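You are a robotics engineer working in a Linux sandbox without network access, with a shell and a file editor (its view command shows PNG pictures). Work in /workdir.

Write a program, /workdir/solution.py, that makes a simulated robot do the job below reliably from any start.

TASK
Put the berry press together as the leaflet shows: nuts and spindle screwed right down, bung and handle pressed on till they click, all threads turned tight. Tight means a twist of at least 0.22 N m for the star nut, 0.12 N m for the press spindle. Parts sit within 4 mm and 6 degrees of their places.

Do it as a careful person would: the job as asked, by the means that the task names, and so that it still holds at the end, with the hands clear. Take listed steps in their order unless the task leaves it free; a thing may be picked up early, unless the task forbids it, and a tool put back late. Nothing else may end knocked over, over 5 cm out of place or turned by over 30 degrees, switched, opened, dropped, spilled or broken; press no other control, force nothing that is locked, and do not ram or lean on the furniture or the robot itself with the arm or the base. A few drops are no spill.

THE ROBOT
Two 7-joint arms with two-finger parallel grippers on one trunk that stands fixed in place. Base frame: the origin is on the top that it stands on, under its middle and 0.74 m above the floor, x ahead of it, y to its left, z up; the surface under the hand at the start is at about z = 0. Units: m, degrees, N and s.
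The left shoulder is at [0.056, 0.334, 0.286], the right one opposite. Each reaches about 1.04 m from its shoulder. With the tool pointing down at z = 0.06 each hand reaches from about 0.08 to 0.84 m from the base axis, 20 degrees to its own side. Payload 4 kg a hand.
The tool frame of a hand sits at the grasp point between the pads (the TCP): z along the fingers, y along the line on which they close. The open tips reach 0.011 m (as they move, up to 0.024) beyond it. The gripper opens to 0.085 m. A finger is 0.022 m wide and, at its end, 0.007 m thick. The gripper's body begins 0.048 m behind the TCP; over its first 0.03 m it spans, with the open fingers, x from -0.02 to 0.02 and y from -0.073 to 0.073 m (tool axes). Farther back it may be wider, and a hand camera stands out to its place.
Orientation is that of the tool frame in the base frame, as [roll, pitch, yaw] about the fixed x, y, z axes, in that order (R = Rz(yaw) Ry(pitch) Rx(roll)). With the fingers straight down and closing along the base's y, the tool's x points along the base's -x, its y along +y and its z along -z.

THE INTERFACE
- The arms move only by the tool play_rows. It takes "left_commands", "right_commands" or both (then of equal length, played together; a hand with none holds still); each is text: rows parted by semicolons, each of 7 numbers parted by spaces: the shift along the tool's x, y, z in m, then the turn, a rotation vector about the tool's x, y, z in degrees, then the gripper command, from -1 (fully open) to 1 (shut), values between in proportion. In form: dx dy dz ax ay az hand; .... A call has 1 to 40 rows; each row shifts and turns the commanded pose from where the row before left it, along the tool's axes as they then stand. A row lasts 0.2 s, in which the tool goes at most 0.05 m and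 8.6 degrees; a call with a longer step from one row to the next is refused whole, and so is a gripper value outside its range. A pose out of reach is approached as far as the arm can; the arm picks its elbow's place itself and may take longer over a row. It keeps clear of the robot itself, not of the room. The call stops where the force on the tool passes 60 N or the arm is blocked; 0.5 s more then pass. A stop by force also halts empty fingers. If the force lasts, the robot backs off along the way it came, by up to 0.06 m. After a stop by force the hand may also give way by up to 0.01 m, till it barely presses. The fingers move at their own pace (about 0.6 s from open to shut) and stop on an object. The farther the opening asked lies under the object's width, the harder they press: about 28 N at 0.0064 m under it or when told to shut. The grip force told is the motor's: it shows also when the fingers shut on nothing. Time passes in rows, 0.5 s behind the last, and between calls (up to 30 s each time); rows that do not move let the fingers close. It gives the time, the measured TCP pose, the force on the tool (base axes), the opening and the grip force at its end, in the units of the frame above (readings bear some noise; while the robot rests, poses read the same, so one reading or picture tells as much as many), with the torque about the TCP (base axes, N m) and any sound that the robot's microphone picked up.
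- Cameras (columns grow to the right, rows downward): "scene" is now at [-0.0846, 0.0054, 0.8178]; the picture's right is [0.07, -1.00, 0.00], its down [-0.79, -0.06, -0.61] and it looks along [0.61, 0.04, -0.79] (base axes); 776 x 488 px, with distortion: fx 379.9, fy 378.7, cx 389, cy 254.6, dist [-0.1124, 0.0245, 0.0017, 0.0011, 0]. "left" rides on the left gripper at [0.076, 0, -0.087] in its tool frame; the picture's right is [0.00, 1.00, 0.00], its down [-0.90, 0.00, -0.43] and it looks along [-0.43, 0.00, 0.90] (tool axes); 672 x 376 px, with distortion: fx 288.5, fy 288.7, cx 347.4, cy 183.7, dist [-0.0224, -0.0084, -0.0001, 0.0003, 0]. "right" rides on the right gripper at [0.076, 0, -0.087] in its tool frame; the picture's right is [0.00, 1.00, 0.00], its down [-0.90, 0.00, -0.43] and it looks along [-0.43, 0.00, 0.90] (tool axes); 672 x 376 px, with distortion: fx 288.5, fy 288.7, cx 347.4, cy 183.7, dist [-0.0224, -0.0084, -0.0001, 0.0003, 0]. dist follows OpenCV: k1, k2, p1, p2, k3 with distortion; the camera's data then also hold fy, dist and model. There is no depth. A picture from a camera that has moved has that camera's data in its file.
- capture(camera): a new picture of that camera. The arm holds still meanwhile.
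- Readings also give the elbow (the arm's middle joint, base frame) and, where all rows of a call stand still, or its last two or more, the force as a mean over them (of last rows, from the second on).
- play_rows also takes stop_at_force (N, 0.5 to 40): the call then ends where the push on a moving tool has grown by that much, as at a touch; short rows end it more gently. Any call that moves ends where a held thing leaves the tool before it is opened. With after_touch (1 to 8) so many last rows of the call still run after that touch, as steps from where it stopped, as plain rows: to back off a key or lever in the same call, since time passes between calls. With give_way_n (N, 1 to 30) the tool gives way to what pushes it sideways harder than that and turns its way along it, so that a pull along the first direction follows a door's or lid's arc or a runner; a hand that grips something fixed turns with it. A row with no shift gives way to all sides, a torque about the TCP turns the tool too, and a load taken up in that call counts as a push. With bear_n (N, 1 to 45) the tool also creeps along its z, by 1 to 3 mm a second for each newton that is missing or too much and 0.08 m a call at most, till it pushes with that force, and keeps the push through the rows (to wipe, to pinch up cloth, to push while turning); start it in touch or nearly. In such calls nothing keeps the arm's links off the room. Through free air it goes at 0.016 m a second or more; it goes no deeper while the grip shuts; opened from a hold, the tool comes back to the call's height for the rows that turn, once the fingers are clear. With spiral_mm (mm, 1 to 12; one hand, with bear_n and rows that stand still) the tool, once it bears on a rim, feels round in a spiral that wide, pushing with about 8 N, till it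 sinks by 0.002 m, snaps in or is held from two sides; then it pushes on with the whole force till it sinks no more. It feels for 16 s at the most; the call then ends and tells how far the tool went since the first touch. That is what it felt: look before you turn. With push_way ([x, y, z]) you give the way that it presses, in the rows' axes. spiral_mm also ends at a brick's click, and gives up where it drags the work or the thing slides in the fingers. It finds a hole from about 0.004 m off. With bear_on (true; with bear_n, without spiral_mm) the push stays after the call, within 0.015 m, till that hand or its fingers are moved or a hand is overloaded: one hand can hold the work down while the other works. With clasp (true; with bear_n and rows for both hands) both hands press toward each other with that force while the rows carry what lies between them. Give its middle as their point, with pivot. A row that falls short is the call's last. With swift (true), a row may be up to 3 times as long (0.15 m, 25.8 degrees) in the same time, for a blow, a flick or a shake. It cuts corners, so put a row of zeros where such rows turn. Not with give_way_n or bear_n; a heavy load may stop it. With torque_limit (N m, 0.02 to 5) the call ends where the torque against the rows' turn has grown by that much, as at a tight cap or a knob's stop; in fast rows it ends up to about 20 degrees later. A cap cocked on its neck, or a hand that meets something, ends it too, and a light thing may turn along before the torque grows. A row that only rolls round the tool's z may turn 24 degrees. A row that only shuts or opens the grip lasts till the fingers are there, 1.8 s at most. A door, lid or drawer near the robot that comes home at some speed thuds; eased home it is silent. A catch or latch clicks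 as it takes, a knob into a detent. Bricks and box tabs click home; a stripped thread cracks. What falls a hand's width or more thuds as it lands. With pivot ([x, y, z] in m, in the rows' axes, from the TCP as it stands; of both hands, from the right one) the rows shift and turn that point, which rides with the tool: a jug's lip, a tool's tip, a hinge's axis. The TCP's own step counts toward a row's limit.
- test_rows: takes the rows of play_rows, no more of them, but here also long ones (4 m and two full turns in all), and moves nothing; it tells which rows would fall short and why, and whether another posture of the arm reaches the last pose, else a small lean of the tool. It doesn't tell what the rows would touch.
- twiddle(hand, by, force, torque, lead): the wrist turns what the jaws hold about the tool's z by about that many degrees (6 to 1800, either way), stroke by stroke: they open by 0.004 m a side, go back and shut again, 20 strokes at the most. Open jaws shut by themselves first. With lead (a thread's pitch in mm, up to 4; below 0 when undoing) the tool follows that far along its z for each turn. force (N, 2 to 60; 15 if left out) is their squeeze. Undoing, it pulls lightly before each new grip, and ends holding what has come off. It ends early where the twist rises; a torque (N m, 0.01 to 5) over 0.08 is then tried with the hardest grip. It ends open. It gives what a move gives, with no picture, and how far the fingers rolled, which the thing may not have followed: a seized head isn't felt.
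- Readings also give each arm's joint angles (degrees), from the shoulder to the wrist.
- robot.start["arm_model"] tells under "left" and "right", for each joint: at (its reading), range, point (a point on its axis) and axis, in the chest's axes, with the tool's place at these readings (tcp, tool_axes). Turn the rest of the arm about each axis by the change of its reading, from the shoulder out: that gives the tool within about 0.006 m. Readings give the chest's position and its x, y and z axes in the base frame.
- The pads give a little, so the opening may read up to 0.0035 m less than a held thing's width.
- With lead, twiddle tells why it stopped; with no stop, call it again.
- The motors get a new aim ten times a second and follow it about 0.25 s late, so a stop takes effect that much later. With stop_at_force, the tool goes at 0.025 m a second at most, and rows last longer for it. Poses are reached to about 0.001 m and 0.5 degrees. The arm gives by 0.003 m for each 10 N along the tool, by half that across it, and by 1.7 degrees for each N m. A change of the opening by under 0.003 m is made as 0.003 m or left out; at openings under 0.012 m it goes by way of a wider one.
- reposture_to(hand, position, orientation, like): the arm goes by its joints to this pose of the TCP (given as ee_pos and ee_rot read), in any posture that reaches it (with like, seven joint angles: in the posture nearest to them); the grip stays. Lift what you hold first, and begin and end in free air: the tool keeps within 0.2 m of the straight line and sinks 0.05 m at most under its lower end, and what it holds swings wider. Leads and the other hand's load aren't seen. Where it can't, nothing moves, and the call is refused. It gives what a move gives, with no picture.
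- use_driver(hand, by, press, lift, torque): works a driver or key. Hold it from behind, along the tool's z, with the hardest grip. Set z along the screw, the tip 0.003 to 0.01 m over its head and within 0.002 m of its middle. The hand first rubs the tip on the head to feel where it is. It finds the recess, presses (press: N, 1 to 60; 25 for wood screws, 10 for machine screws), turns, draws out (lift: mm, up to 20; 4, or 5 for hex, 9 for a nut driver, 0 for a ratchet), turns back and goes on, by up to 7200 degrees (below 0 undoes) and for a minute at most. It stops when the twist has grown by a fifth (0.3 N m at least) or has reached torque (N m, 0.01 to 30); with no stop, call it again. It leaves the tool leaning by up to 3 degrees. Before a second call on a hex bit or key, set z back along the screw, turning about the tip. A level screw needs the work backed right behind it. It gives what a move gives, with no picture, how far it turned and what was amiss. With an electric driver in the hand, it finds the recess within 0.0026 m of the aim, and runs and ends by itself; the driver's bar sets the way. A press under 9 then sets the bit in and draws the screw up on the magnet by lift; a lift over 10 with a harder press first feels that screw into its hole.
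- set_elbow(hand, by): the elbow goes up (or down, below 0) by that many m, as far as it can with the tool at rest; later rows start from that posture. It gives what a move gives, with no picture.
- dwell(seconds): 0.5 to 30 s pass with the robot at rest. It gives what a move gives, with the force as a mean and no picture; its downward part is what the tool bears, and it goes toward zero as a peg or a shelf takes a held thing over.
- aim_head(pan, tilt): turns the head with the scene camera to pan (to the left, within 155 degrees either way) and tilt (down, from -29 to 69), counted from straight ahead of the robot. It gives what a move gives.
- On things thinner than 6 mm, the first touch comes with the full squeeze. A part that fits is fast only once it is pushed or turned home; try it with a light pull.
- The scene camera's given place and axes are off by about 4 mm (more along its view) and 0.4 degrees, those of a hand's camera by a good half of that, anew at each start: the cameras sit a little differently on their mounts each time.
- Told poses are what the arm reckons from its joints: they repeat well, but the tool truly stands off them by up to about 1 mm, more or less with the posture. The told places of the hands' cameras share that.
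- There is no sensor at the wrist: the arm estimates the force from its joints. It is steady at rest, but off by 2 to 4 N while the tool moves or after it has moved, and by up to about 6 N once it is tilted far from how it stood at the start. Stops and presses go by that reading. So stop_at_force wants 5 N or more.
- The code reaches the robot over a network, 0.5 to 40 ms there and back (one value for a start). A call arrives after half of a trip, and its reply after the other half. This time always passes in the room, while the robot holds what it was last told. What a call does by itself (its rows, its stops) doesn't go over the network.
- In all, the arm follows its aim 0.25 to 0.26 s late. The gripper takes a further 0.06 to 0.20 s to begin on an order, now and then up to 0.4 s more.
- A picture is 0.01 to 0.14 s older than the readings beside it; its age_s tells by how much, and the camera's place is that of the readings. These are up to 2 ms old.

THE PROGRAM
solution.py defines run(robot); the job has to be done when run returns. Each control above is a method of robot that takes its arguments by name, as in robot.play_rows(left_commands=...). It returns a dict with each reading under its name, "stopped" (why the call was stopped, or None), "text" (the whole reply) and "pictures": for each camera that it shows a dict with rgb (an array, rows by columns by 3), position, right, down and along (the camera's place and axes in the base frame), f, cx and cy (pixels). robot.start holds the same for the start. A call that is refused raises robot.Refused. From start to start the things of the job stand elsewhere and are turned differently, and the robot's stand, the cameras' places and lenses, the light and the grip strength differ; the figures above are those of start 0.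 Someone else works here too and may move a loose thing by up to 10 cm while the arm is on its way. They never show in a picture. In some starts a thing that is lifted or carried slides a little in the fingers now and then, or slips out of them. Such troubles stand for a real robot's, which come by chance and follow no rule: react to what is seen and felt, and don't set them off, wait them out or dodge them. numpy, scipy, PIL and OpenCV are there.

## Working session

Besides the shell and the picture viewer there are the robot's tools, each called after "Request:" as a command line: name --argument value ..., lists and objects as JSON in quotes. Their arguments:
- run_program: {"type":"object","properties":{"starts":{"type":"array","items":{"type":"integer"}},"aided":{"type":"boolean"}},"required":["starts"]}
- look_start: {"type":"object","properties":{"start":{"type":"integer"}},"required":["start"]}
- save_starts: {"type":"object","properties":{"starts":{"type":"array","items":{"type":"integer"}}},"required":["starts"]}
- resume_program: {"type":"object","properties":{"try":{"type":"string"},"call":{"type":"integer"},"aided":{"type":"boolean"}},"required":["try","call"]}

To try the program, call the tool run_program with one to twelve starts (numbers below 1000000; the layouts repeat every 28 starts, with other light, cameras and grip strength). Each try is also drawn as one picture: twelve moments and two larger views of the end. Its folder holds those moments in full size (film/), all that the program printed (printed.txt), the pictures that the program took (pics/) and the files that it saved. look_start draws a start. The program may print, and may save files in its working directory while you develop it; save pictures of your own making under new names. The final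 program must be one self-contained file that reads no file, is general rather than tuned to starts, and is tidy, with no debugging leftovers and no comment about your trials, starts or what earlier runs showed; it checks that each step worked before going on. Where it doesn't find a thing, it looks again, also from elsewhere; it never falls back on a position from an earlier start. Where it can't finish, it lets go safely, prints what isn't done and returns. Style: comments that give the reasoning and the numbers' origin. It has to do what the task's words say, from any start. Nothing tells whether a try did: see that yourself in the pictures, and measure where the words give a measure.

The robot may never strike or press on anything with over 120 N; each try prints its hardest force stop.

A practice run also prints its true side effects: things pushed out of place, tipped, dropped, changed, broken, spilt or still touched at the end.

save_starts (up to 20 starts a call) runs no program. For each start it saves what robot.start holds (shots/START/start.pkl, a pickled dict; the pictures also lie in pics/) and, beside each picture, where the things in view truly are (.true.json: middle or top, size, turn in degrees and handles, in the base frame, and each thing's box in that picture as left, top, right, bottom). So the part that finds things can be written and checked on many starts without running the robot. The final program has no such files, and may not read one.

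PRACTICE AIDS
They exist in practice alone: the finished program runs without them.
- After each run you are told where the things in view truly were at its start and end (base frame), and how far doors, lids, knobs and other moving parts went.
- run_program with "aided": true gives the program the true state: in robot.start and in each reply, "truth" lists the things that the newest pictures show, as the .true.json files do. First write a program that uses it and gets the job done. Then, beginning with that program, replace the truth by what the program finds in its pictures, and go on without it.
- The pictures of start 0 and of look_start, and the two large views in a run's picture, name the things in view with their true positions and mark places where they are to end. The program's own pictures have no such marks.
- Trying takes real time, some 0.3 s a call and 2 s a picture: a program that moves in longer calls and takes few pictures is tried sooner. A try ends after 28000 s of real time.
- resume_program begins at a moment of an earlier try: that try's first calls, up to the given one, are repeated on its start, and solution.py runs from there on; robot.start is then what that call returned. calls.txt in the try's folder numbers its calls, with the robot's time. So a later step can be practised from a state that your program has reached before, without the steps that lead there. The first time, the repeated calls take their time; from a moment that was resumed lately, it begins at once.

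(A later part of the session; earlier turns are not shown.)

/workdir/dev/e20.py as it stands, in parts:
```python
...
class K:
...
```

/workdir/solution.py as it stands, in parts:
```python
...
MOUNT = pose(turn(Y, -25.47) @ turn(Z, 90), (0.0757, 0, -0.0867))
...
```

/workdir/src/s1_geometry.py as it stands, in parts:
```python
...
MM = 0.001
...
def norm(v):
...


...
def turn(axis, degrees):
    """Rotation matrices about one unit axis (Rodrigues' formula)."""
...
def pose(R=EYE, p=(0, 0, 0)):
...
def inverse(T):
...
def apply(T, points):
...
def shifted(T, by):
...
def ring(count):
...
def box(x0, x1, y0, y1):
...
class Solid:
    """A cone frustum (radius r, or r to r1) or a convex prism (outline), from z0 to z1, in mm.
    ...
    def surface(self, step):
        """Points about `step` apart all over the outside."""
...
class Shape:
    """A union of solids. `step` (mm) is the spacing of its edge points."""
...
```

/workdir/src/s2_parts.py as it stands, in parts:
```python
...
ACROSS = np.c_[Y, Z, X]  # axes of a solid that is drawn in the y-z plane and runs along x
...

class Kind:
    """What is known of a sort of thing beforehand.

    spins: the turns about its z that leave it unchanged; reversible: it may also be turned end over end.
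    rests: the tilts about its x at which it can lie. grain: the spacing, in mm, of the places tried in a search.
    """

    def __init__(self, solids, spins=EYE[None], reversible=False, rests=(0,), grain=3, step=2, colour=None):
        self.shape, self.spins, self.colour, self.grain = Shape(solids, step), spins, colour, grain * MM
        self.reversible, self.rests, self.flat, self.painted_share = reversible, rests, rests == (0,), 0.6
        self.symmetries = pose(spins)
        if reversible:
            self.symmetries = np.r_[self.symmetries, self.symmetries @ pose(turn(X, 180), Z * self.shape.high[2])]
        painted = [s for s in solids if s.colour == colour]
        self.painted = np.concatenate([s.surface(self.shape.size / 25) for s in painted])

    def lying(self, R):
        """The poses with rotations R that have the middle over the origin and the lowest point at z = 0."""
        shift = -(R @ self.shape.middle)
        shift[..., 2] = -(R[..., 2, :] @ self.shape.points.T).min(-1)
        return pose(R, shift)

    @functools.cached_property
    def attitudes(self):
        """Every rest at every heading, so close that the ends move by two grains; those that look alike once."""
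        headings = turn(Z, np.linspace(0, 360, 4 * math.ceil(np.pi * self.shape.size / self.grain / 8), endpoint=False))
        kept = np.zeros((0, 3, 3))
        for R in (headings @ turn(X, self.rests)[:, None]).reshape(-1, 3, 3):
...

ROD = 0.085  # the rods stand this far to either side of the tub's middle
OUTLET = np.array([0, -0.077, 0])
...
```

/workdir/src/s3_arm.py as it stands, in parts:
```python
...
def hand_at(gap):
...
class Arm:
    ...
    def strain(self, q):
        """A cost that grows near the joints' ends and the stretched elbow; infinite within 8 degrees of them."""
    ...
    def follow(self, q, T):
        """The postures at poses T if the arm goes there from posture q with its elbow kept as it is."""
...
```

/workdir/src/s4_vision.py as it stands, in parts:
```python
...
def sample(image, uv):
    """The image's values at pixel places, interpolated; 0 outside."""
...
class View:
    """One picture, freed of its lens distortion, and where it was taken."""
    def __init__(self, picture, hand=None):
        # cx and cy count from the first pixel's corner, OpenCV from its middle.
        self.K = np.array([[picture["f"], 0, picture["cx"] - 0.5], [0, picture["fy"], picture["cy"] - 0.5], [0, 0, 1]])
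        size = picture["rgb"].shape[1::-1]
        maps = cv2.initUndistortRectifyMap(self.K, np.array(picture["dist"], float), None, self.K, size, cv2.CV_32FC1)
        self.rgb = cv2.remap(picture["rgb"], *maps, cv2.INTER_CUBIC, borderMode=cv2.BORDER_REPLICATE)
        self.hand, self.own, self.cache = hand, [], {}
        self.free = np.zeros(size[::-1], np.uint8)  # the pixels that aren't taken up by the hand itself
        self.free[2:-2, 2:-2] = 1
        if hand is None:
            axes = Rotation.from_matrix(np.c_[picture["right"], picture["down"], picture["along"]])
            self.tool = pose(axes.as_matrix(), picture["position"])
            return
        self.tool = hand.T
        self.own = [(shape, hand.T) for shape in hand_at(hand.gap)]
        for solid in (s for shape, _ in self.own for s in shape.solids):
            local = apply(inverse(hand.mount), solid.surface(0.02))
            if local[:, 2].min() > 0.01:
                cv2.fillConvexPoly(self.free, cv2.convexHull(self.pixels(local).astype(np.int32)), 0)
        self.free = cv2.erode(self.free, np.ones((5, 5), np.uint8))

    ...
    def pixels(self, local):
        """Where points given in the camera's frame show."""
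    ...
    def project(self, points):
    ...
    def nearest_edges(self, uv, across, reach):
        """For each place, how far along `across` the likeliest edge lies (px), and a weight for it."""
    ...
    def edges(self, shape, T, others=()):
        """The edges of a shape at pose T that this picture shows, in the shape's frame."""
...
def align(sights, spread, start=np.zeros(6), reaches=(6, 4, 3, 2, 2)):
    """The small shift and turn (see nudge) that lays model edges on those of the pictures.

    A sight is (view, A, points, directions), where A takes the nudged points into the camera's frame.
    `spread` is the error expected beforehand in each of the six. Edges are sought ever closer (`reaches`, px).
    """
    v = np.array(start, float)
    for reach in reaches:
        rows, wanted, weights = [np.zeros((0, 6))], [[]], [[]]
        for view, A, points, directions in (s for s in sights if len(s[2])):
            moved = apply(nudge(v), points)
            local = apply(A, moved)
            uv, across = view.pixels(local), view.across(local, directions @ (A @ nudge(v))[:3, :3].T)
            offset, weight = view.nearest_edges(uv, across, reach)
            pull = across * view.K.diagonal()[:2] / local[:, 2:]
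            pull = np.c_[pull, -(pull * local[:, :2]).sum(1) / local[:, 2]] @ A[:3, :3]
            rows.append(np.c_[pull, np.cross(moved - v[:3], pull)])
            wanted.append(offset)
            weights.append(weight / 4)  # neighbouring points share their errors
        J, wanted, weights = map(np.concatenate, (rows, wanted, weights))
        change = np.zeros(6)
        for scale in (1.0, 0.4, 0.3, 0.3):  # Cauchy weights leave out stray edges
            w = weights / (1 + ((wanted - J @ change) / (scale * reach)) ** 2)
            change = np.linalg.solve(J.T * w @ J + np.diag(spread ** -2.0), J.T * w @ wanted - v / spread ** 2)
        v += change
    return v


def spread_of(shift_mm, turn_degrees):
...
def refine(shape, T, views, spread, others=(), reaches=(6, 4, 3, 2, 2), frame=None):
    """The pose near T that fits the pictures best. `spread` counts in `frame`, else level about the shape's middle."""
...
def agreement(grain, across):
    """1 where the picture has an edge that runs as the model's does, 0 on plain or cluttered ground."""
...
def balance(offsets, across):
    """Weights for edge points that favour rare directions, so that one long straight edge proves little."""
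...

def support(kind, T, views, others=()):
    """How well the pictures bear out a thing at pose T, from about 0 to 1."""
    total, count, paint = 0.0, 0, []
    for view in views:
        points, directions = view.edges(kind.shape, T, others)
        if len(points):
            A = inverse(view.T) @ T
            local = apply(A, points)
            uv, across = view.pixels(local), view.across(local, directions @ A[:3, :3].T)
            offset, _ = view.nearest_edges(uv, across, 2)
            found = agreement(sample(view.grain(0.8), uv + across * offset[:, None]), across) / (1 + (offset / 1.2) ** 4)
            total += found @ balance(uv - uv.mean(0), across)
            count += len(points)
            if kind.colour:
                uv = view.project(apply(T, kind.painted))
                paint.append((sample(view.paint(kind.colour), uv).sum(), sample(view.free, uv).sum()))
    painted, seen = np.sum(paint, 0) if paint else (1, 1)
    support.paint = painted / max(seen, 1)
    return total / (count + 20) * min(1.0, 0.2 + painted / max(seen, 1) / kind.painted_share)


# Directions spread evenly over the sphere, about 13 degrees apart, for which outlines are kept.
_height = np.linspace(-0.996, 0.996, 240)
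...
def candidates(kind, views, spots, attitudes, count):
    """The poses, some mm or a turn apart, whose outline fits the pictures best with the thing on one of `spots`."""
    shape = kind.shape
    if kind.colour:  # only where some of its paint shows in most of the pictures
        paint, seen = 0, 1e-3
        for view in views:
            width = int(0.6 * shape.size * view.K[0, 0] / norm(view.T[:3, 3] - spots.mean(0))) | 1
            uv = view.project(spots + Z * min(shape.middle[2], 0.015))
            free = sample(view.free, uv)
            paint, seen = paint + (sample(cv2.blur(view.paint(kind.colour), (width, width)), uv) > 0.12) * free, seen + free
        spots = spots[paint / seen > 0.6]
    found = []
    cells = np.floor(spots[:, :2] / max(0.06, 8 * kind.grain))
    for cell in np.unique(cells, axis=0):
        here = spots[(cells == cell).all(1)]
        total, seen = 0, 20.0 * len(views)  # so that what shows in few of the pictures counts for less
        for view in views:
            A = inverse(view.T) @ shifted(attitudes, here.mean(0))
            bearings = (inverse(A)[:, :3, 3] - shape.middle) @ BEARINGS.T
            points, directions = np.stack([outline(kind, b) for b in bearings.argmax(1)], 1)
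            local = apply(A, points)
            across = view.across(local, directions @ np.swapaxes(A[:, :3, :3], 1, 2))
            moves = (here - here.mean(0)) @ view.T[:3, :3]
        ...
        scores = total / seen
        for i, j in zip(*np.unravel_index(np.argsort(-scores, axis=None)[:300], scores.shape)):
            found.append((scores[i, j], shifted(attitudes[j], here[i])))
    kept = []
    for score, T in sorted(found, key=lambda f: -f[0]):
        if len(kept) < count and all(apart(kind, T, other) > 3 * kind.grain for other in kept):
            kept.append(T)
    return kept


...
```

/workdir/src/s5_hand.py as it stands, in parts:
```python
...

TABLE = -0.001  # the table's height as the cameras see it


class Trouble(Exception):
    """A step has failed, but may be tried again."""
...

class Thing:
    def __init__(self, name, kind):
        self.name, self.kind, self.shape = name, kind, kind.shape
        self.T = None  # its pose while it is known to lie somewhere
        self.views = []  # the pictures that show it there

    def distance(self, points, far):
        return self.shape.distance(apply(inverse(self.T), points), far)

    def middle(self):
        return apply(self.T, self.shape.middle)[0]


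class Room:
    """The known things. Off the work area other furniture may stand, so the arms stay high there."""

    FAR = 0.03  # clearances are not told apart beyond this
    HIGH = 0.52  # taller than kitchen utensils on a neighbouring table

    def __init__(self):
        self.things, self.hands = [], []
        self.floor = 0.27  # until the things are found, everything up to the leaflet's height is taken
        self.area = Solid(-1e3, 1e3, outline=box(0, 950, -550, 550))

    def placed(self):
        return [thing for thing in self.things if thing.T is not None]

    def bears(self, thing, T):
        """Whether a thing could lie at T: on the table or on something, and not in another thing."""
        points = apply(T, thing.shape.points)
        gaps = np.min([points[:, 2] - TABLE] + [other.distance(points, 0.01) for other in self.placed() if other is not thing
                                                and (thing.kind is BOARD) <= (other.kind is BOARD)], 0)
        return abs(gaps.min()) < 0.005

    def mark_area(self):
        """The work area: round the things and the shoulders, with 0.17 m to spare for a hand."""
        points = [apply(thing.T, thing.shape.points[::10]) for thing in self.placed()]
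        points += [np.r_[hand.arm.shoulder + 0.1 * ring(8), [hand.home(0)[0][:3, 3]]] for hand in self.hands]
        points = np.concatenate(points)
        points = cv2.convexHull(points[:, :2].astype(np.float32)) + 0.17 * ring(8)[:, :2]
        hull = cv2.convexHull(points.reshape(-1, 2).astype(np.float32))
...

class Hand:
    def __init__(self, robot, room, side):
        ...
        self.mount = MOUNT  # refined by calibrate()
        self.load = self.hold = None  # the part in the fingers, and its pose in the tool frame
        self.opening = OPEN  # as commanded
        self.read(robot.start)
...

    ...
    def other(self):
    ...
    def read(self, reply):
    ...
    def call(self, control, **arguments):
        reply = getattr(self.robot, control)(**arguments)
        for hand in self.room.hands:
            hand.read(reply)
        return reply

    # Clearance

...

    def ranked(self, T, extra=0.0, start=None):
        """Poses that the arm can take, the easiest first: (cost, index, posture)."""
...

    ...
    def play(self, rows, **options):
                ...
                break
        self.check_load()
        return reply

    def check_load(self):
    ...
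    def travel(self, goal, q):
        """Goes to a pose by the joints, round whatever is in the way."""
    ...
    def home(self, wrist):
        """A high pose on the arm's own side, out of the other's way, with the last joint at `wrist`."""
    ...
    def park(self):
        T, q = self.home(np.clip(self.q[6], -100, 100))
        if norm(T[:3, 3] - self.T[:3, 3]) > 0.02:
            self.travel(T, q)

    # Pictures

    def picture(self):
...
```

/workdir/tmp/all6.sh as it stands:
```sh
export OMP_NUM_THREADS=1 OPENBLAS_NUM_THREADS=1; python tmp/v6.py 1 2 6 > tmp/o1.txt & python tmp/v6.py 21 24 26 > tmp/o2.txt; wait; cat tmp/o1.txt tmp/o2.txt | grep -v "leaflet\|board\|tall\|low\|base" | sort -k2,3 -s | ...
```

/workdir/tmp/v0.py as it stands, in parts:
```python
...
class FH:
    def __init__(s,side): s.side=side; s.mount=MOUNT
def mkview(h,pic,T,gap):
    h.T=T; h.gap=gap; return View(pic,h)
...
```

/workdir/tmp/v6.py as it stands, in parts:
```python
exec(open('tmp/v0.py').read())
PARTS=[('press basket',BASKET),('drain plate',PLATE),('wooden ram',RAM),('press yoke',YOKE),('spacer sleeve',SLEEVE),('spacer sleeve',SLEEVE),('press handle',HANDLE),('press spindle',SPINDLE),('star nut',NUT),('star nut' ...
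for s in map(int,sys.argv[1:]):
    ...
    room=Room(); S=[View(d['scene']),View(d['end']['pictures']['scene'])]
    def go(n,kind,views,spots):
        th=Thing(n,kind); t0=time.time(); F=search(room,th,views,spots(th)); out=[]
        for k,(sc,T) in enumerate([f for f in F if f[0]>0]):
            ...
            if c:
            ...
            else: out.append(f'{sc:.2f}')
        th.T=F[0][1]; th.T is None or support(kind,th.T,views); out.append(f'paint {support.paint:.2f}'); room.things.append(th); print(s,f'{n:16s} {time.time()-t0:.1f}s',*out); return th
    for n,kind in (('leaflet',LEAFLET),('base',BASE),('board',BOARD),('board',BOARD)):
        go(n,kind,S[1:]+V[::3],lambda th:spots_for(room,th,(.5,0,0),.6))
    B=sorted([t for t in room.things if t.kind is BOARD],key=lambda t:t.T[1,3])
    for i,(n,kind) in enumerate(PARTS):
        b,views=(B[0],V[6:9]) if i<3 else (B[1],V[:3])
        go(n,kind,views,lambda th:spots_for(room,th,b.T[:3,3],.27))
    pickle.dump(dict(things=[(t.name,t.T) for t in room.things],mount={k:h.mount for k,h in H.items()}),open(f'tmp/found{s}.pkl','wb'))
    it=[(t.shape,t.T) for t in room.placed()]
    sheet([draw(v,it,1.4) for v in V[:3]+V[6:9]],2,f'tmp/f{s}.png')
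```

```bash
cd /workdir && python - <<'E'
s=open('src/s2_parts.py').read()
a=s.index("class Kind:"); b=s.index("    def lying(self, R):")
s=s[:a]+'''class Kind:
    """What is known of a sort of thing beforehand.

    spins: the turns about its z that leave it unchanged; reversible: it may also be turned end over end.
    rests: the tilts about its x at which it can lie. grain: the spacing, in mm, of the places tried in a search.
    clear: the support (see there) that it gets in good pictures; mirroring and rounded edges lower it.
    holds: where it can be pinched, each as a line's two ends, the direction of closing and the width, in mm.
    """

    def __init__(self, solids, spins=EYE[None], reversible=False, rests=(0,), grain=3, step=2, colour=None,
                 clear=0.5, holds=()):
        self.shape, self.spins, self.rests, self.grain = Shape(solids, step), spins, rests, grain * MM
        self.colour, self.clear, self.holds = colour, clear, holds
        self.symmetries = pose(spins)
        if reversible:
            self.symmetries = np.r_[self.symmetries, self.symmetries @ pose(turn(X, 180), Z * self.shape.high[2])]
        painted = np.concatenate([s.surface(self.shape.size / 25) for s in solids if s.colour == colour])
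        self.painted = painted[np.linspace(0, len(painted) - 1, 41).astype(int)]

'''+s[b:]
s=s[:s.index("ROD = 0.085")]+'''def upright(z0, z1, width, y=0):
    """A hold along the z axis, or beside it."""
    return (0, y, z0), (0, y, z1), Y, width


ROD = 0.085  # the rods stand this far to either side of the tub's middle
OUTLET = np.array([0, -0.077, 0])
TABLE = Kind([Solid(-500, 0, outline=box(-2000, 2000, -2000, 2000))], step=500)
BOARD = Kind([Solid(-20, 9, outline=box(-150, 150, -145, 145), rims=(1,), sides=False, colour="green")], HALF_TURN,
             grain=12, step=10, colour="green")
BASE = Kind([Solid(0, 17, outline=[(107, 71), (-107, 71), (-107, -50), (-30, -94), (30, -94), (107, -50)], colour="red"),
             Solid(18, 42, 65.2, bore=61.4), Solid(18, 22, 62, rims=(), sides=False),
             Solid(18, 41.6, 13, bore=5.9, at=OUTLET / MM),
             Solid(88, 110, 5, at=(0, 0, 26), axes=turn(X, 90), rims=(1,)),  # the spout
             *(Solid(18, 177, 4.8, at=(side * ROD / MM, 0, 0)) for side in (1, -1))], grain=8, step=4, colour="red")
LEAFLET = Kind([Solid(-210, 210, outline=[(-93, 5), (-89, 3), (61, 263), (57, 265)], axes=ACROSS, colour="grey"),
                Solid(0, 4, outline=box(-210, 210, -96, 96), rims=(1,), colour="grey"),
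                Solid(-130, 130, outline=[(-85, 5), (60, 5), (45, 225)], axes=ACROSS, rims=(), sides=False)],
               grain=14, step=12, colour="grey")
TALL_HOLDER = Kind([Solid(0, 30, 15, bore=6.5, colour="wood")], ROUND, colour="wood", clear=0.6)
LOW_HOLDER = Kind([Solid(0, 13, 13, bore=6.5, colour="wood")], ROUND, colour="wood", clear=0.6)
PEG = Kind([Solid(0, 32, 5)], ROUND)  # a sleeve stands on one

BUNG = Kind([Solid(0, 14, 5.2, 6, colour="yellow"), Solid(14, 17, 9.2, colour="yellow"), Solid(17, 36, 7.9, colour="yellow")],
            ROUND, rests=(94, 0, 180), grain=2.5, step=1.5, colour="yellow", clear=0.32,
            holds=[upright(18, 36, 16), upright(0, 13, 12)])
PLATE = Kind([Solid(0, 6, 58.3, colour="grey"), Solid(6, 10, 42, 39.6, colour="grey"), Solid(10, 30, 11, colour="grey")],
             ROUND, rests=(0, 153), grain=5, step=3, colour="grey", clear=0.7,
             holds=[upright(11, 30, 22), ((44, 0, 3), (58, 0, 3), Z, 6)])
BASKET = Kind([Solid(0, 85, 50.8, bore=43.2, colour="wood"), Solid(10, 22, 52, bore=50), Solid(63, 75, 52, bore=50)],
              ROUND, reversible=True, rests=(0, 90), grain=4, step=3, colour="wood", clear=0.43,
              holds=[upright(56, 85, 10.4, y=47)])
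RAM = Kind([Solid(0, 10, 41.5, colour="wood"), Solid(10, 91, 12, colour="wood")], ROUND, rests=(0, 110), grain=4, step=3,
           colour="wood", clear=0.65, holds=[upright(30, 91, 24)])
SLEEVE = Kind([Solid(0, 132, 9.5, bore=5.4)], ROUND, reversible=True, rests=(90, 0), clear=0.55, holds=[upright(50, 132, 19)])
YOKE = Kind([Solid(0, 15.5, outline=box(-102, 102, -15, 15), colour="red"), Solid(16, 22, 13, bore=6.1),
             *(Solid(0, 15.6, 5.5, at=(side * ROD / MM, 0, 0), sides=False) for side in (1, -1))],  # the holes' rims
            HALF_TURN, rests=(0, 90, 180), grain=5, step=3, colour="red", clear=0.68,
            holds=[((-45, 0, 8), (45, 0, 8), Y, 30), ((20, 0, 8), (60, 0, 8), Z, 16)])
NUT = Kind([Solid(0, 8, 10, bore=4.3, colour="grey"), Solid(8, 22, outline=18.2 * ring(6)[:, :2], bore=4.1, colour="grey")],
           turn(Z, np.arange(0, 360, 60)), rests=(0, 52, 90, 180), step=1.5, colour="grey", clear=0.53,
           holds=[upright(8, 22, 32), ((-8, 0, 11), (8, 0, 11), Z, 22)])
SPINDLE = Kind([Solid(0, 60, 5.5, colour="grey"), Solid(60, 76, 14.4, colour="grey"), Solid(76, 92, 4.6, colour="grey")],
               ROUND, rests=(82, 0), step=1.5, colour="grey", clear=0.32, holds=[upright(60, 76, 29), upright(15, 58, 12)])
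HANDLE = Kind([Solid(0, 14, 11.7, bore=5.2, rims=(0,), colour="grey"), Solid(14, 24, 11.7, rims=(1,), colour="grey"),
               *(Solid(a, b, r, at=(0, 0, 14), axes=ACROSS, rims=rims, colour="grey")
                 for a, b, r, rims in ((-38, 38, 4.8, ()), (-52, -38, 7.7, (0, 1)), (38, 52, 7.7, (0, 1))))],
              HALF_TURN, rests=(0, 45, 90, 135, 180), grain=4, step=1.5, colour="grey", clear=0.43,
              holds=[upright(2, 24, 24), *(((38, 0, 14), (52, 0, 14), way, 16) for way in turn(X, range(0, 180, 15)) @ Y)])
'''
s=s.replace("shift[..., 2] = -(R[..., 2, :] @ self.shape.points.T).min(-1)","shift[..., 2] = -(R[..., 2, :] @ self.shape.points[self.shape.points[:, 2] >= 0].T).min(-1)")
open('src/s2_parts.py','w').write(s)

s=open('src/s4_vision.py').read()
s=s.replace("            weights.append(weight / 4)  # neighbouring points share their errors","            weights.append(weight / max(4, len(weight) / 40))  # the points of an edge share their errors")
a=s.index("def support("); b=s.index("# Directions spread evenly")
s=s[:a]+'''def paint_factor(kind, T, views):
    """For poses T, 1 where most of the thing's body shows its paint, down to 0.2 where none does."""
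    if not kind.colour:
        return np.ones(T.shape[:-2])
    places = [view.project(apply(T, kind.painted)) for view in views]
    painted = sum(sample(view.paint(kind.colour), uv).sum(-1) for view, uv in zip(views, places))
    seen = sum(sample(view.free, uv).sum(-1) for view, uv in zip(views, places))
    return np.minimum(1, 0.2 + 1.3 * (painted + 1) / (seen + 2))


def support(thing, T, views, others=()):
    """How well the pictures bear out a thing at pose T: about 1 where it is, and under 0.5 elsewhere."""
    total, counts = 0.0, []
    for view in views:
        points, directions = view.edges(thing.shape, T, others)
        counts.append(len(points))
        if len(points):
            A = inverse(view.T) @ T
            local = apply(A, points)
            uv, across = view.pixels(local), view.across(local, directions @ A[:3, :3].T)
            offset, _ = view.nearest_edges(uv, across, 2)
            found = agreement(sample(view.grain(0.8), uv + across * offset[:, None]), across) / (1 + (offset / 1.2) ** 4)
            total += found @ balance(uv - uv.mean(0), across)
    count = max(sum(counts), 1.6 * max(counts) * (len(views) > 1)) + 20  # one picture out of several proves less
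    return total / count * paint_factor(thing.kind, T, views) / thing.kind.clear


'''+s[b:]
a=s.index("    shape = kind.shape\n    if kind.colour:  # only where"); b=s.index("    cells = np.floor(")
s=s[:a]+"    shape, found = kind.shape, []\n"+s[b:]
old=s[s.index("        for i, j in zip(*np.unravel_index"):s.index("    kept = []\n    for score")]
s=s.replace(old,'''        i, j = np.unravel_index(np.argsort(-scores, axis=None)[:300], scores.shape)
        poses = shifted(attitudes[j], here[i])
        found += zip(scores[i, j] * paint_factor(kind, poses, views), poses)
''')
open('src/s4_vision.py','w').write(s)

s=open('src/s5_hand.py').read()
s=s.replace("TABLE = -0.001  # the table's height as the cameras see it\n\n\n","")
a=s.index("class Thing:"); b=s.index("class Hand:")
s=s[:a]+'''class Thing:
    def __init__(self, name, kind, T=None):
        self.name, self.kind, self.shape = name, kind, kind.shape
        self.T = T  # its pose while it is known to lie somewhere
        self.views = []  # the pictures that show it there

    def distance(self, points, far):
        return self.shape.distance(apply(inverse(self.T), points), far)

    def middle(self):
        return apply(self.T, self.shape.middle)[0]


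class Room:
    """The known things. Off the work area other furniture may stand, so the arms stay high there."""

    FAR = 0.03  # clearances are not told apart beyond this
    HIGH = 0.52  # taller than kitchen utensils on a neighbouring table
    LEVEL = -0.001  # the table's height as the cameras see it

    def __init__(self):
        self.ground, self.things, self.hands = [Thing("table", TABLE, pose(p=Z * self.LEVEL))], [], []
        self.unknown = 0.27  # the height up to which things may stand that aren't found yet: the leaflet's at first
        self.area = Solid(-1e3, 1e3, outline=box(0, 950, -550, 550))

    def placed(self, but=()):
        return [thing for thing in self.ground + self.things if thing.T is not None and thing not in but]

    def in_sight(self, *but):
        """What may hide a thing from a camera, as (shape, pose)."""
        return [(thing.shape, thing.T) for thing in self.placed([*but, *self.ground])]

    def gap(self, points, far, things):
        return np.min([thing.distance(points, far) for thing in things], 0)

    def bears(self, thing, T):
        """Whether a thing could lie at T: on something, and not in anything."""
        points = apply(T, thing.shape.points)
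        if thing.kind is BOARD:
            return all((other.distance(points, 0.01) > -0.004).all() for other in self.placed([thing]) if other.kind is BOARD)
        inside = self.gap(points, 0.01, self.placed([thing])) < 0.0005
        return abs(self.gap(points, 0.01, self.placed([thing])).min()) < 0.0045 and (
            inside[points[:, 2] > points[:, 2].min() + 0.005].mean() < 0.2)

    def mark_area(self):
        """The work area: round the things and the shoulders, with 0.17 m to spare for a hand."""
        points = [apply(thing.T, thing.shape.points[::10]) for thing in self.placed(self.ground[:1])]
        points += [np.r_[hand.arm.shoulder + 0.1 * ring(8), [hand.home(0)[0][:3, 3]]] for hand in self.hands]
        points = np.concatenate(points)
        points = cv2.convexHull(points[:, :2].astype(np.float32)) + 0.17 * ring(8)[:, :2]
        hull = cv2.convexHull(points.reshape(-1, 2).astype(np.float32))
        self.area = Solid(-1e3, 1e3, outline=cv2.approxPolyDP(hull, 0.01, True)[:, 0] / MM)

    def distance(self, points, far, but=()):
        outside = np.maximum(-self.area.distance(points), points[..., 2] - self.HIGH)
        return np.min([outside, points[..., 2] - self.unknown, self.gap(points, far, self.placed(but))], 0)


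'''+s[b:]
s=s.replace('''        self.load = self.hold = None  # the part in the fingers, and its pose in the tool frame
''','''        self.load = self.grip = self.hold = None  # the part in the fingers, how it was taken, its pose in the tool frame
        self.snapped = False  # whether a snap has been heard since this was last cleared
''')
s=s.replace('''        for hand in self.room.hands:
            hand.read(reply)
''','''        for hand in self.room.hands:
            hand.read(reply)
        self.snapped |= any(line.startswith("heard") and ("snap" in line or "click" in line)
                            for line in reply["text"].splitlines())
''')
s=s.replace('''    def ranked(self''','''    def along(self, q, T):
        """The postures at poses T, passed in turn from posture q; None if a joint runs out on the way."""
        postures = self.arm.follow(q, T)
        smooth = np.abs(np.diff(np.r_[q[None], postures], axis=0)).max() < 70
        return postures if smooth and np.isfinite(self.arm.strain(postures)).all() else None

    def ranked(self''')
s=s.replace('''        self.check_load()
        return View(self.robot''','''        self.check_load()
        self.aim = self.T  # moves that count from the pose of the picture share its error, which so drops out
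        return View(self.robot''')
s=s.replace('''        if norm(T[:3, 3] - self.T[:3, 3]) > 0.02:
            self.travel(T, q)''','''        if norm(T[:3, 3] - self.T[:3, 3]) > 0.02:
            self.travel(T, q)

    def shapes(self):
        return [(shape, self.T) for shape in hand_at(self.gap)]''')
open('src/s5_hand.py','w').write(s)
s=open('src/s4_vision.py').read()
s=s.replace("self.own = [(shape, hand.T) for shape in hand_at(hand.gap)]","self.own = hand.shapes()")
open('src/s4_vision.py','w').write(s)
E
cat > src/s6_find.py <<'E'


# ---------------------------------------------------------------------------------------------------
# Finding things.

def spots_for(room, thing, centre, radius, spacing=None):
    """Free places round a point where the thing could lie, at the height of what it would lie on."""
    spacing = spacing or thing.kind.grain
    offsets = np.mgrid[-radius:radius:spacing, -radius:radius:spacing, 0:1].reshape(3, -1).T
    spots = offsets[norm(offsets) < radius] + (centre[0], centre[1], Room.LEVEL)
    spots = spots[room.area.distance(spots) < 0]
    if thing.kind.shape.size > 0.25:  # the base, the boards and the leaflet stand on the table
        return spots
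    others = room.placed([thing])
    for height in (0.009, 0.017, 0.022):  # a board, the base's plate, the tub's floor
        probes = spots * (1, 1, 0) + Z * (Room.LEVEL + height - 0.002)
        spots[room.gap(probes, 0.001, others) < 0, 2] = Room.LEVEL + height
    return spots[room.gap(spots + Z * 0.003, 0.001, others) > 0]


def painted_spots(kind, views, spots):
    """Those of the spots near which some of the thing's paint shows in most of the pictures."""
    if not kind.colour:
        return spots
    paint, seen = 0, 1e-3
    for view in views:
        width = int(0.6 * kind.shape.size * view.K[0, 0] / norm(view.T[:3, 3] - spots.mean(0))) | 1
        uv = view.project(spots + Z * min(kind.shape.high[2] / 2, 0.015))
        free = sample(view.free, uv)
        paint, seen = paint + (sample(cv2.blur(view.paint(kind.colour), (width, width)), uv) > 0.12) * free, seen + free
    return spots[paint / seen > 0.6]


def fit_lying(room, thing, T, views, tilt):
    """(support, pose) of a thing that lies near T, and within about `tilt` degrees of how it does there."""
    others, grain = room.in_sight(thing), thing.kind.grain
    reach = max(round(grain * view.K[0, 0] / norm(view.T[:3, 3] - T[:3, 3])) for view in views)
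    spread = spread_of((2 * grain / MM, 2 * grain / MM, 0.4 + tilt / 2), (tilt, tilt, 15))
    T = refine(thing.shape, T, views, spread, others, (reach + 2, reach + 1, 3, 2))
    return support(thing, T, views, others) * room.bears(thing, T), T


def search(room, thing, views, centre, radius):
    """(support, pose) of the best place for a thing within `radius` of a point."""
    kind = thing.kind
    spots = painted_spots(kind, views, spots_for(room, thing, centre, radius))
    rough = candidates(kind, views, spots, kind.attitudes, 6)
    fits = [(0.0, None)] + [fit_lying(room, thing, T, views, 0.1) for T in rough]
    for T in rough[:2] if kind.holds else []:
        # A part may lean, as on a board's edge. That has to fit clearly better to be believed.
        leans = np.concatenate([turn(axis, (0, 7, 14, 21)) for axis in ring(12)]) @ T[:3, :3]
        near = np.mgrid[-3:4, -3:4, 0:2].reshape(3, -1).T * (kind.grain, kind.grain, BOARD.shape.high[2])
        near += apply(T, kind.shape.middle)[0] * (1, 1, 0) + Room.LEVEL * Z
        for leaning in candidates(kind, views, near, kind.lying(leans), 2):
            score, leaning = fit_lying(room, thing, leaning, views, 5)
            fits.append((score - 0.12, leaning))
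    search.fits = sorted(fits, key=lambda fit: -fit[0])
    return max(fits, key=lambda fit: fit[0])


def fit_held(hand, view):
    """The pose in the tool frame of the part in the fingers, which may have slid between the pads."""
    part, T = hand.load, hand.T @ hand.hold
    frame = T @ hand.grip.contact
    slides = np.mgrid[-14:15:2, 0:1, -14:15:2].reshape(3, -1).T * MM @ frame[:3, :3].T
    turns = frame @ pose(turn(Y, range(-32, 33, 4))) @ inverse(frame) @ T
    fits = []
    for handicap, start in zip((0, 0.15, 0.15), [T] + candidates(part.kind, [view], slides, turns, 2)):
        # The pads fix the part along the line on which they close, and hold its axis in their plane.
        fitted = refine(part.shape, start, [view], spread_of((1.5, 0.4, 1.5), (2, 3, 0.3)), reaches=(8, 5, 3, 2),
                        frame=start @ hand.grip.contact)
        fits.append((support(part, fitted, [view]) - handicap, fitted))
    fit_held.fits = fits
    return inverse(hand.T) @ max(fits, key=lambda fit: fit[0])[1]
E
python - <<'E'
s=open('/workdir/tmp/v0.py').read()
s=s.replace("    def __init__(s,side): s.side=side; s.mount=MOUNT","    def __init__(s,side): s.side=side; s.mount=MOUNT\n    def shapes(s): return [(x,s.T) for x in hand_at(s.gap)]")
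open('/workdir/tmp/v0.py','w').write(s)
s=open('/workdir/tmp/v6.py').read()
s=s.replace("def go(n,kind,views,spots):","def go(n,kind,views,c,r):").replace("F=search(room,th,views,spots(th))","search(room,th,views,c,r); F=search.fits")
s=s.replace(" th.T is None or support(kind,th.T,views); out.append(f'paint {support.paint:.2f}'); room.things.append(th)"," (room.ground if kind is BOARD else room.things).append(th)")
s=s.replace("lambda th:spots_for(room,th,(.5,0,0),.6)","(.5,0,0),.6").replace("lambda th:spots_for(room,th,b.T[:3,3],.27)","b.T[:3,3],.3").replace("for t in room.things if t.kind is BOARD","for t in room.ground if t.kind is BOARD").replace("room.placed()]","room.placed()[1:]]")
s=s.replace("('press yoke',YOKE),('spacer sleeve',SLEEVE),('spacer sleeve',SLEEVE),('press handle',HANDLE),('press spindle',SPINDLE),('star nut',NUT),('star nut',NUT),('outlet bung',BUNG),('tall',TALL_HOLDER),('low',LOW_HOLDER)","('press yoke',YOKE),('spacer sleeve',SLEEVE),('spacer sleeve',SLEEVE),('star nut',NUT),('star nut',NUT),('press handle',HANDLE),('x tall',TALL_HOLDER),('x low',LOW_HOLDER),('press spindle',SPINDLE),('outlet bung',BUNG)")
open('/workdir/tmp/v6.py','w').write(s)
E
sed -i 's/| grep -v "[^"]*" //' tmp/all6.sh; sed -i 's/awk .*/awk '"'"'{k=($2~\/^(leaflet|base|board)\/)?2:3; printf "%s%s: %s %s | ", ($k!=p?"\\n"$k" ":""), $1, $(k+2), $(k+3); p=$k}'"'"'/' tmp/all6.sh; bash tmp/all6.sh
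```

```text
base 6: 0.76/1,-2/0 0.54/3,-2/0 | 24: 0.99/0,-2/0 0.68/2,-2/0 | 26: 0.92/2,-1/0 0.59/2,-1/0 | 2: 1.02/1,-1/0 0.68/3,-2/0 | 21: 0.93/0,-2/0 0.66/39,-1/0 | 1: 0.97/1,-1/0 0.70/3,-1/0 | 
board 1: 0.62/4,-35/0 0.49/1,-21/0 | 24: 0.84/4,-36/0 0.61/4,-20/0 | 1: 0.62/4,-35/0 0.61/8,-35/0 | 2: 0.88/3,-35/0 0.86/7,-36/0 | 2: 0.88/3,-35/0 0.60/6,-20/0 | 24: 0.84/4,-36/0 0.83/4,-35/0 | 26: 0.62/1,-20/0 0.61/1,-35/0 | 26: 0.62/1,-20/0 0.61/1,-35/0 | 21: 0.90/3,-36/0 0.85/0,-20/0 | 6: 0.77/5,-36/0 0.68/4,-35/0 | 6: 0.77/5,-36/0 0.42/6,-21/0 | 21: 0.90/3,-36/0 0.85/0,-20/0 | 
plate 1: 0.14/243,15/153 0.14/232,15/153 | 2: 0.25/276,15/153 0.22/274,15/153 | 6: 0.23/251,15/153 0.19/256,15/153 | 21: 0.17/391,15/153 0.15/389,15/153 | 24: 0.41/242,15/153 0.35/253,15/153 | 26: 0.53/3,-10/0 0.51/5,-7/153 | 
leaflet 2: 0.83/4,-1/0 0.80/2,-1/0 | 24: 1.12/3,-1/0 0.62/38,-2/0 | 21: 1.02/2,-2/0 0.61/12,-1/0 | 26: 0.95/3,-1/0 0.75/14,-2/0 | 6: 0.68/16,-1/0 0.54/1,-1/0 | 1: 1.07/4,-1/0 0.60/11,-1/0 | 
bung 1: 0.69/9,-0/84 0.67/9,2/-90 | 2: 0.53/10,0/65 0.45/11,-2/70 | 6: 0.78/1,-5/5 0.58/2,-9/1 | 21: 0.44/124,12/1 0.43/123,12/1 | 24: 0.72/5,-1/-95 0.68/21,-10/-1 | 26:   | 
basket 1: 0.27/450,4/101 0.21/453,2/97 | 2: 0.17/403,-1/90 0.13/387,-1/90 | 6: 0.29/419,16/90 0.04/436,-1/90 | 21: 0.26/441,1/80  | 24:   | 26: 0.58/5,-2/5 0.56/6,-11/0 | 
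handle 1: 0.71/1,-3/22 0.67/1,-5/45 | 2: 0.91/0,1/2 0.79/2,-1/4 | 6: 1.09/2,-4/-0 0.79/1,-1/-180 | 21: 0.61/2,-1/35 0.55/2,-5/45 | 24: 0.65/1,-5/45 0.54/5,-10/0 | 26:   | 
spindle 1: 0.55/7,-10/-0 0.50/8,-10/0 | 2: 0.63/327,46/-82 0.49/323,24/-82 | 6: 1.02/2,0/7 0.99/3,-1/0 | 21: 0.90/1,-2/2 0.52/7,-10/3 | 24: 0.80/2,-1/3 0.64/4,-4/-5 | 26: 0.58/441,7/0 0.52/440,7/-0 | 
yoke 1: 1.10/1,-10/180 0.71/20,-10/180 | 2: 0.97/0,-6/179 0.55/17,-9/180 | 6: 1.04/1,-10/180 0.61/21,-10/180 | 21: 1.11/1,-9/180 0.63/18,-9/180 | 24: 0.89/1,-10/180 0.53/5,-10/0 | 26: 0.27/331,11/90 0.26/323,11/90 | 
sleeve 1: 0.63/1,-10/0 0.62/3,-8/3 | 1: 0.62/1,-10/0 0.57/9,-10/0 | 2: 0.62/1,-10/0 0.26/161,-45/90 | 2: 0.26/161,-45/90 0.24/153,-50/90 | 6: 0.66/1,-10/0 0.49/1,-10/0 | 6: 0.49/1,-10/0 0.34/286,-67/90 | 21: 0.56/1,-10/0 0.55/1,-10/0 | 21: 0.55/1,-10/0 0.52/104,-45/90 | 24: 0.56/2,-10/0 0.56/1,-10/0 | 24: 0.56/1,-10/0 0.55/114,-45/90 | 26: 0.56/377,-66/90  | 26: 0.36/361,-67/90  | 
nut 1: 0.93/3,-4/7 0.63/2,-10/0 | 1: 0.63/2,-10/0  | 2: 0.69/2,-10/0 0.56/6,-10/0 | 2: 0.56/6,-10/0 0.53/6,-10/0 | 6: 0.82/3,-4/15 0.65/4,-10/0 | 6: 0.61/3,-9/0 0.54/6,-6/52 | 21: 0.62/3,-10/0 0.52/3,-10/0 | 21:   | 24: 0.90/2,-6/9 0.79/4,-9/0 | 24:   | 26: 0.16/291,12/0 0.10/281,17/90 | 26: 0.10/348,16/52  | 
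ram 1: 0.18/322,-29/110 0.16/315,-29/110 | 2: 0.16/376,-29/110 0.07/349,-12/110 | 6: 0.07/317,-12/110  | 21: 0.09/410,-10/96  | 24: 0.24/370,-12/110 0.05/381,-12/110 | 26: 0.59/2,-10/0 0.47/8,-10/0 | 
low 1: 0.67 0.42 | 2: 0.43 0.34 | 6: 0.67 0.56 | 21: 0.57 0.46 | 24: 0.64 0.33 | 26: 0.04 0.00 | 
tall 1: 0.74 0.59 | 2: 0.51 0.45 | 6: 0.58 0.29 | 21: 0.51 0.48 | 24: 0.67 0.28 | 26: 0.09 0.08 | 
```

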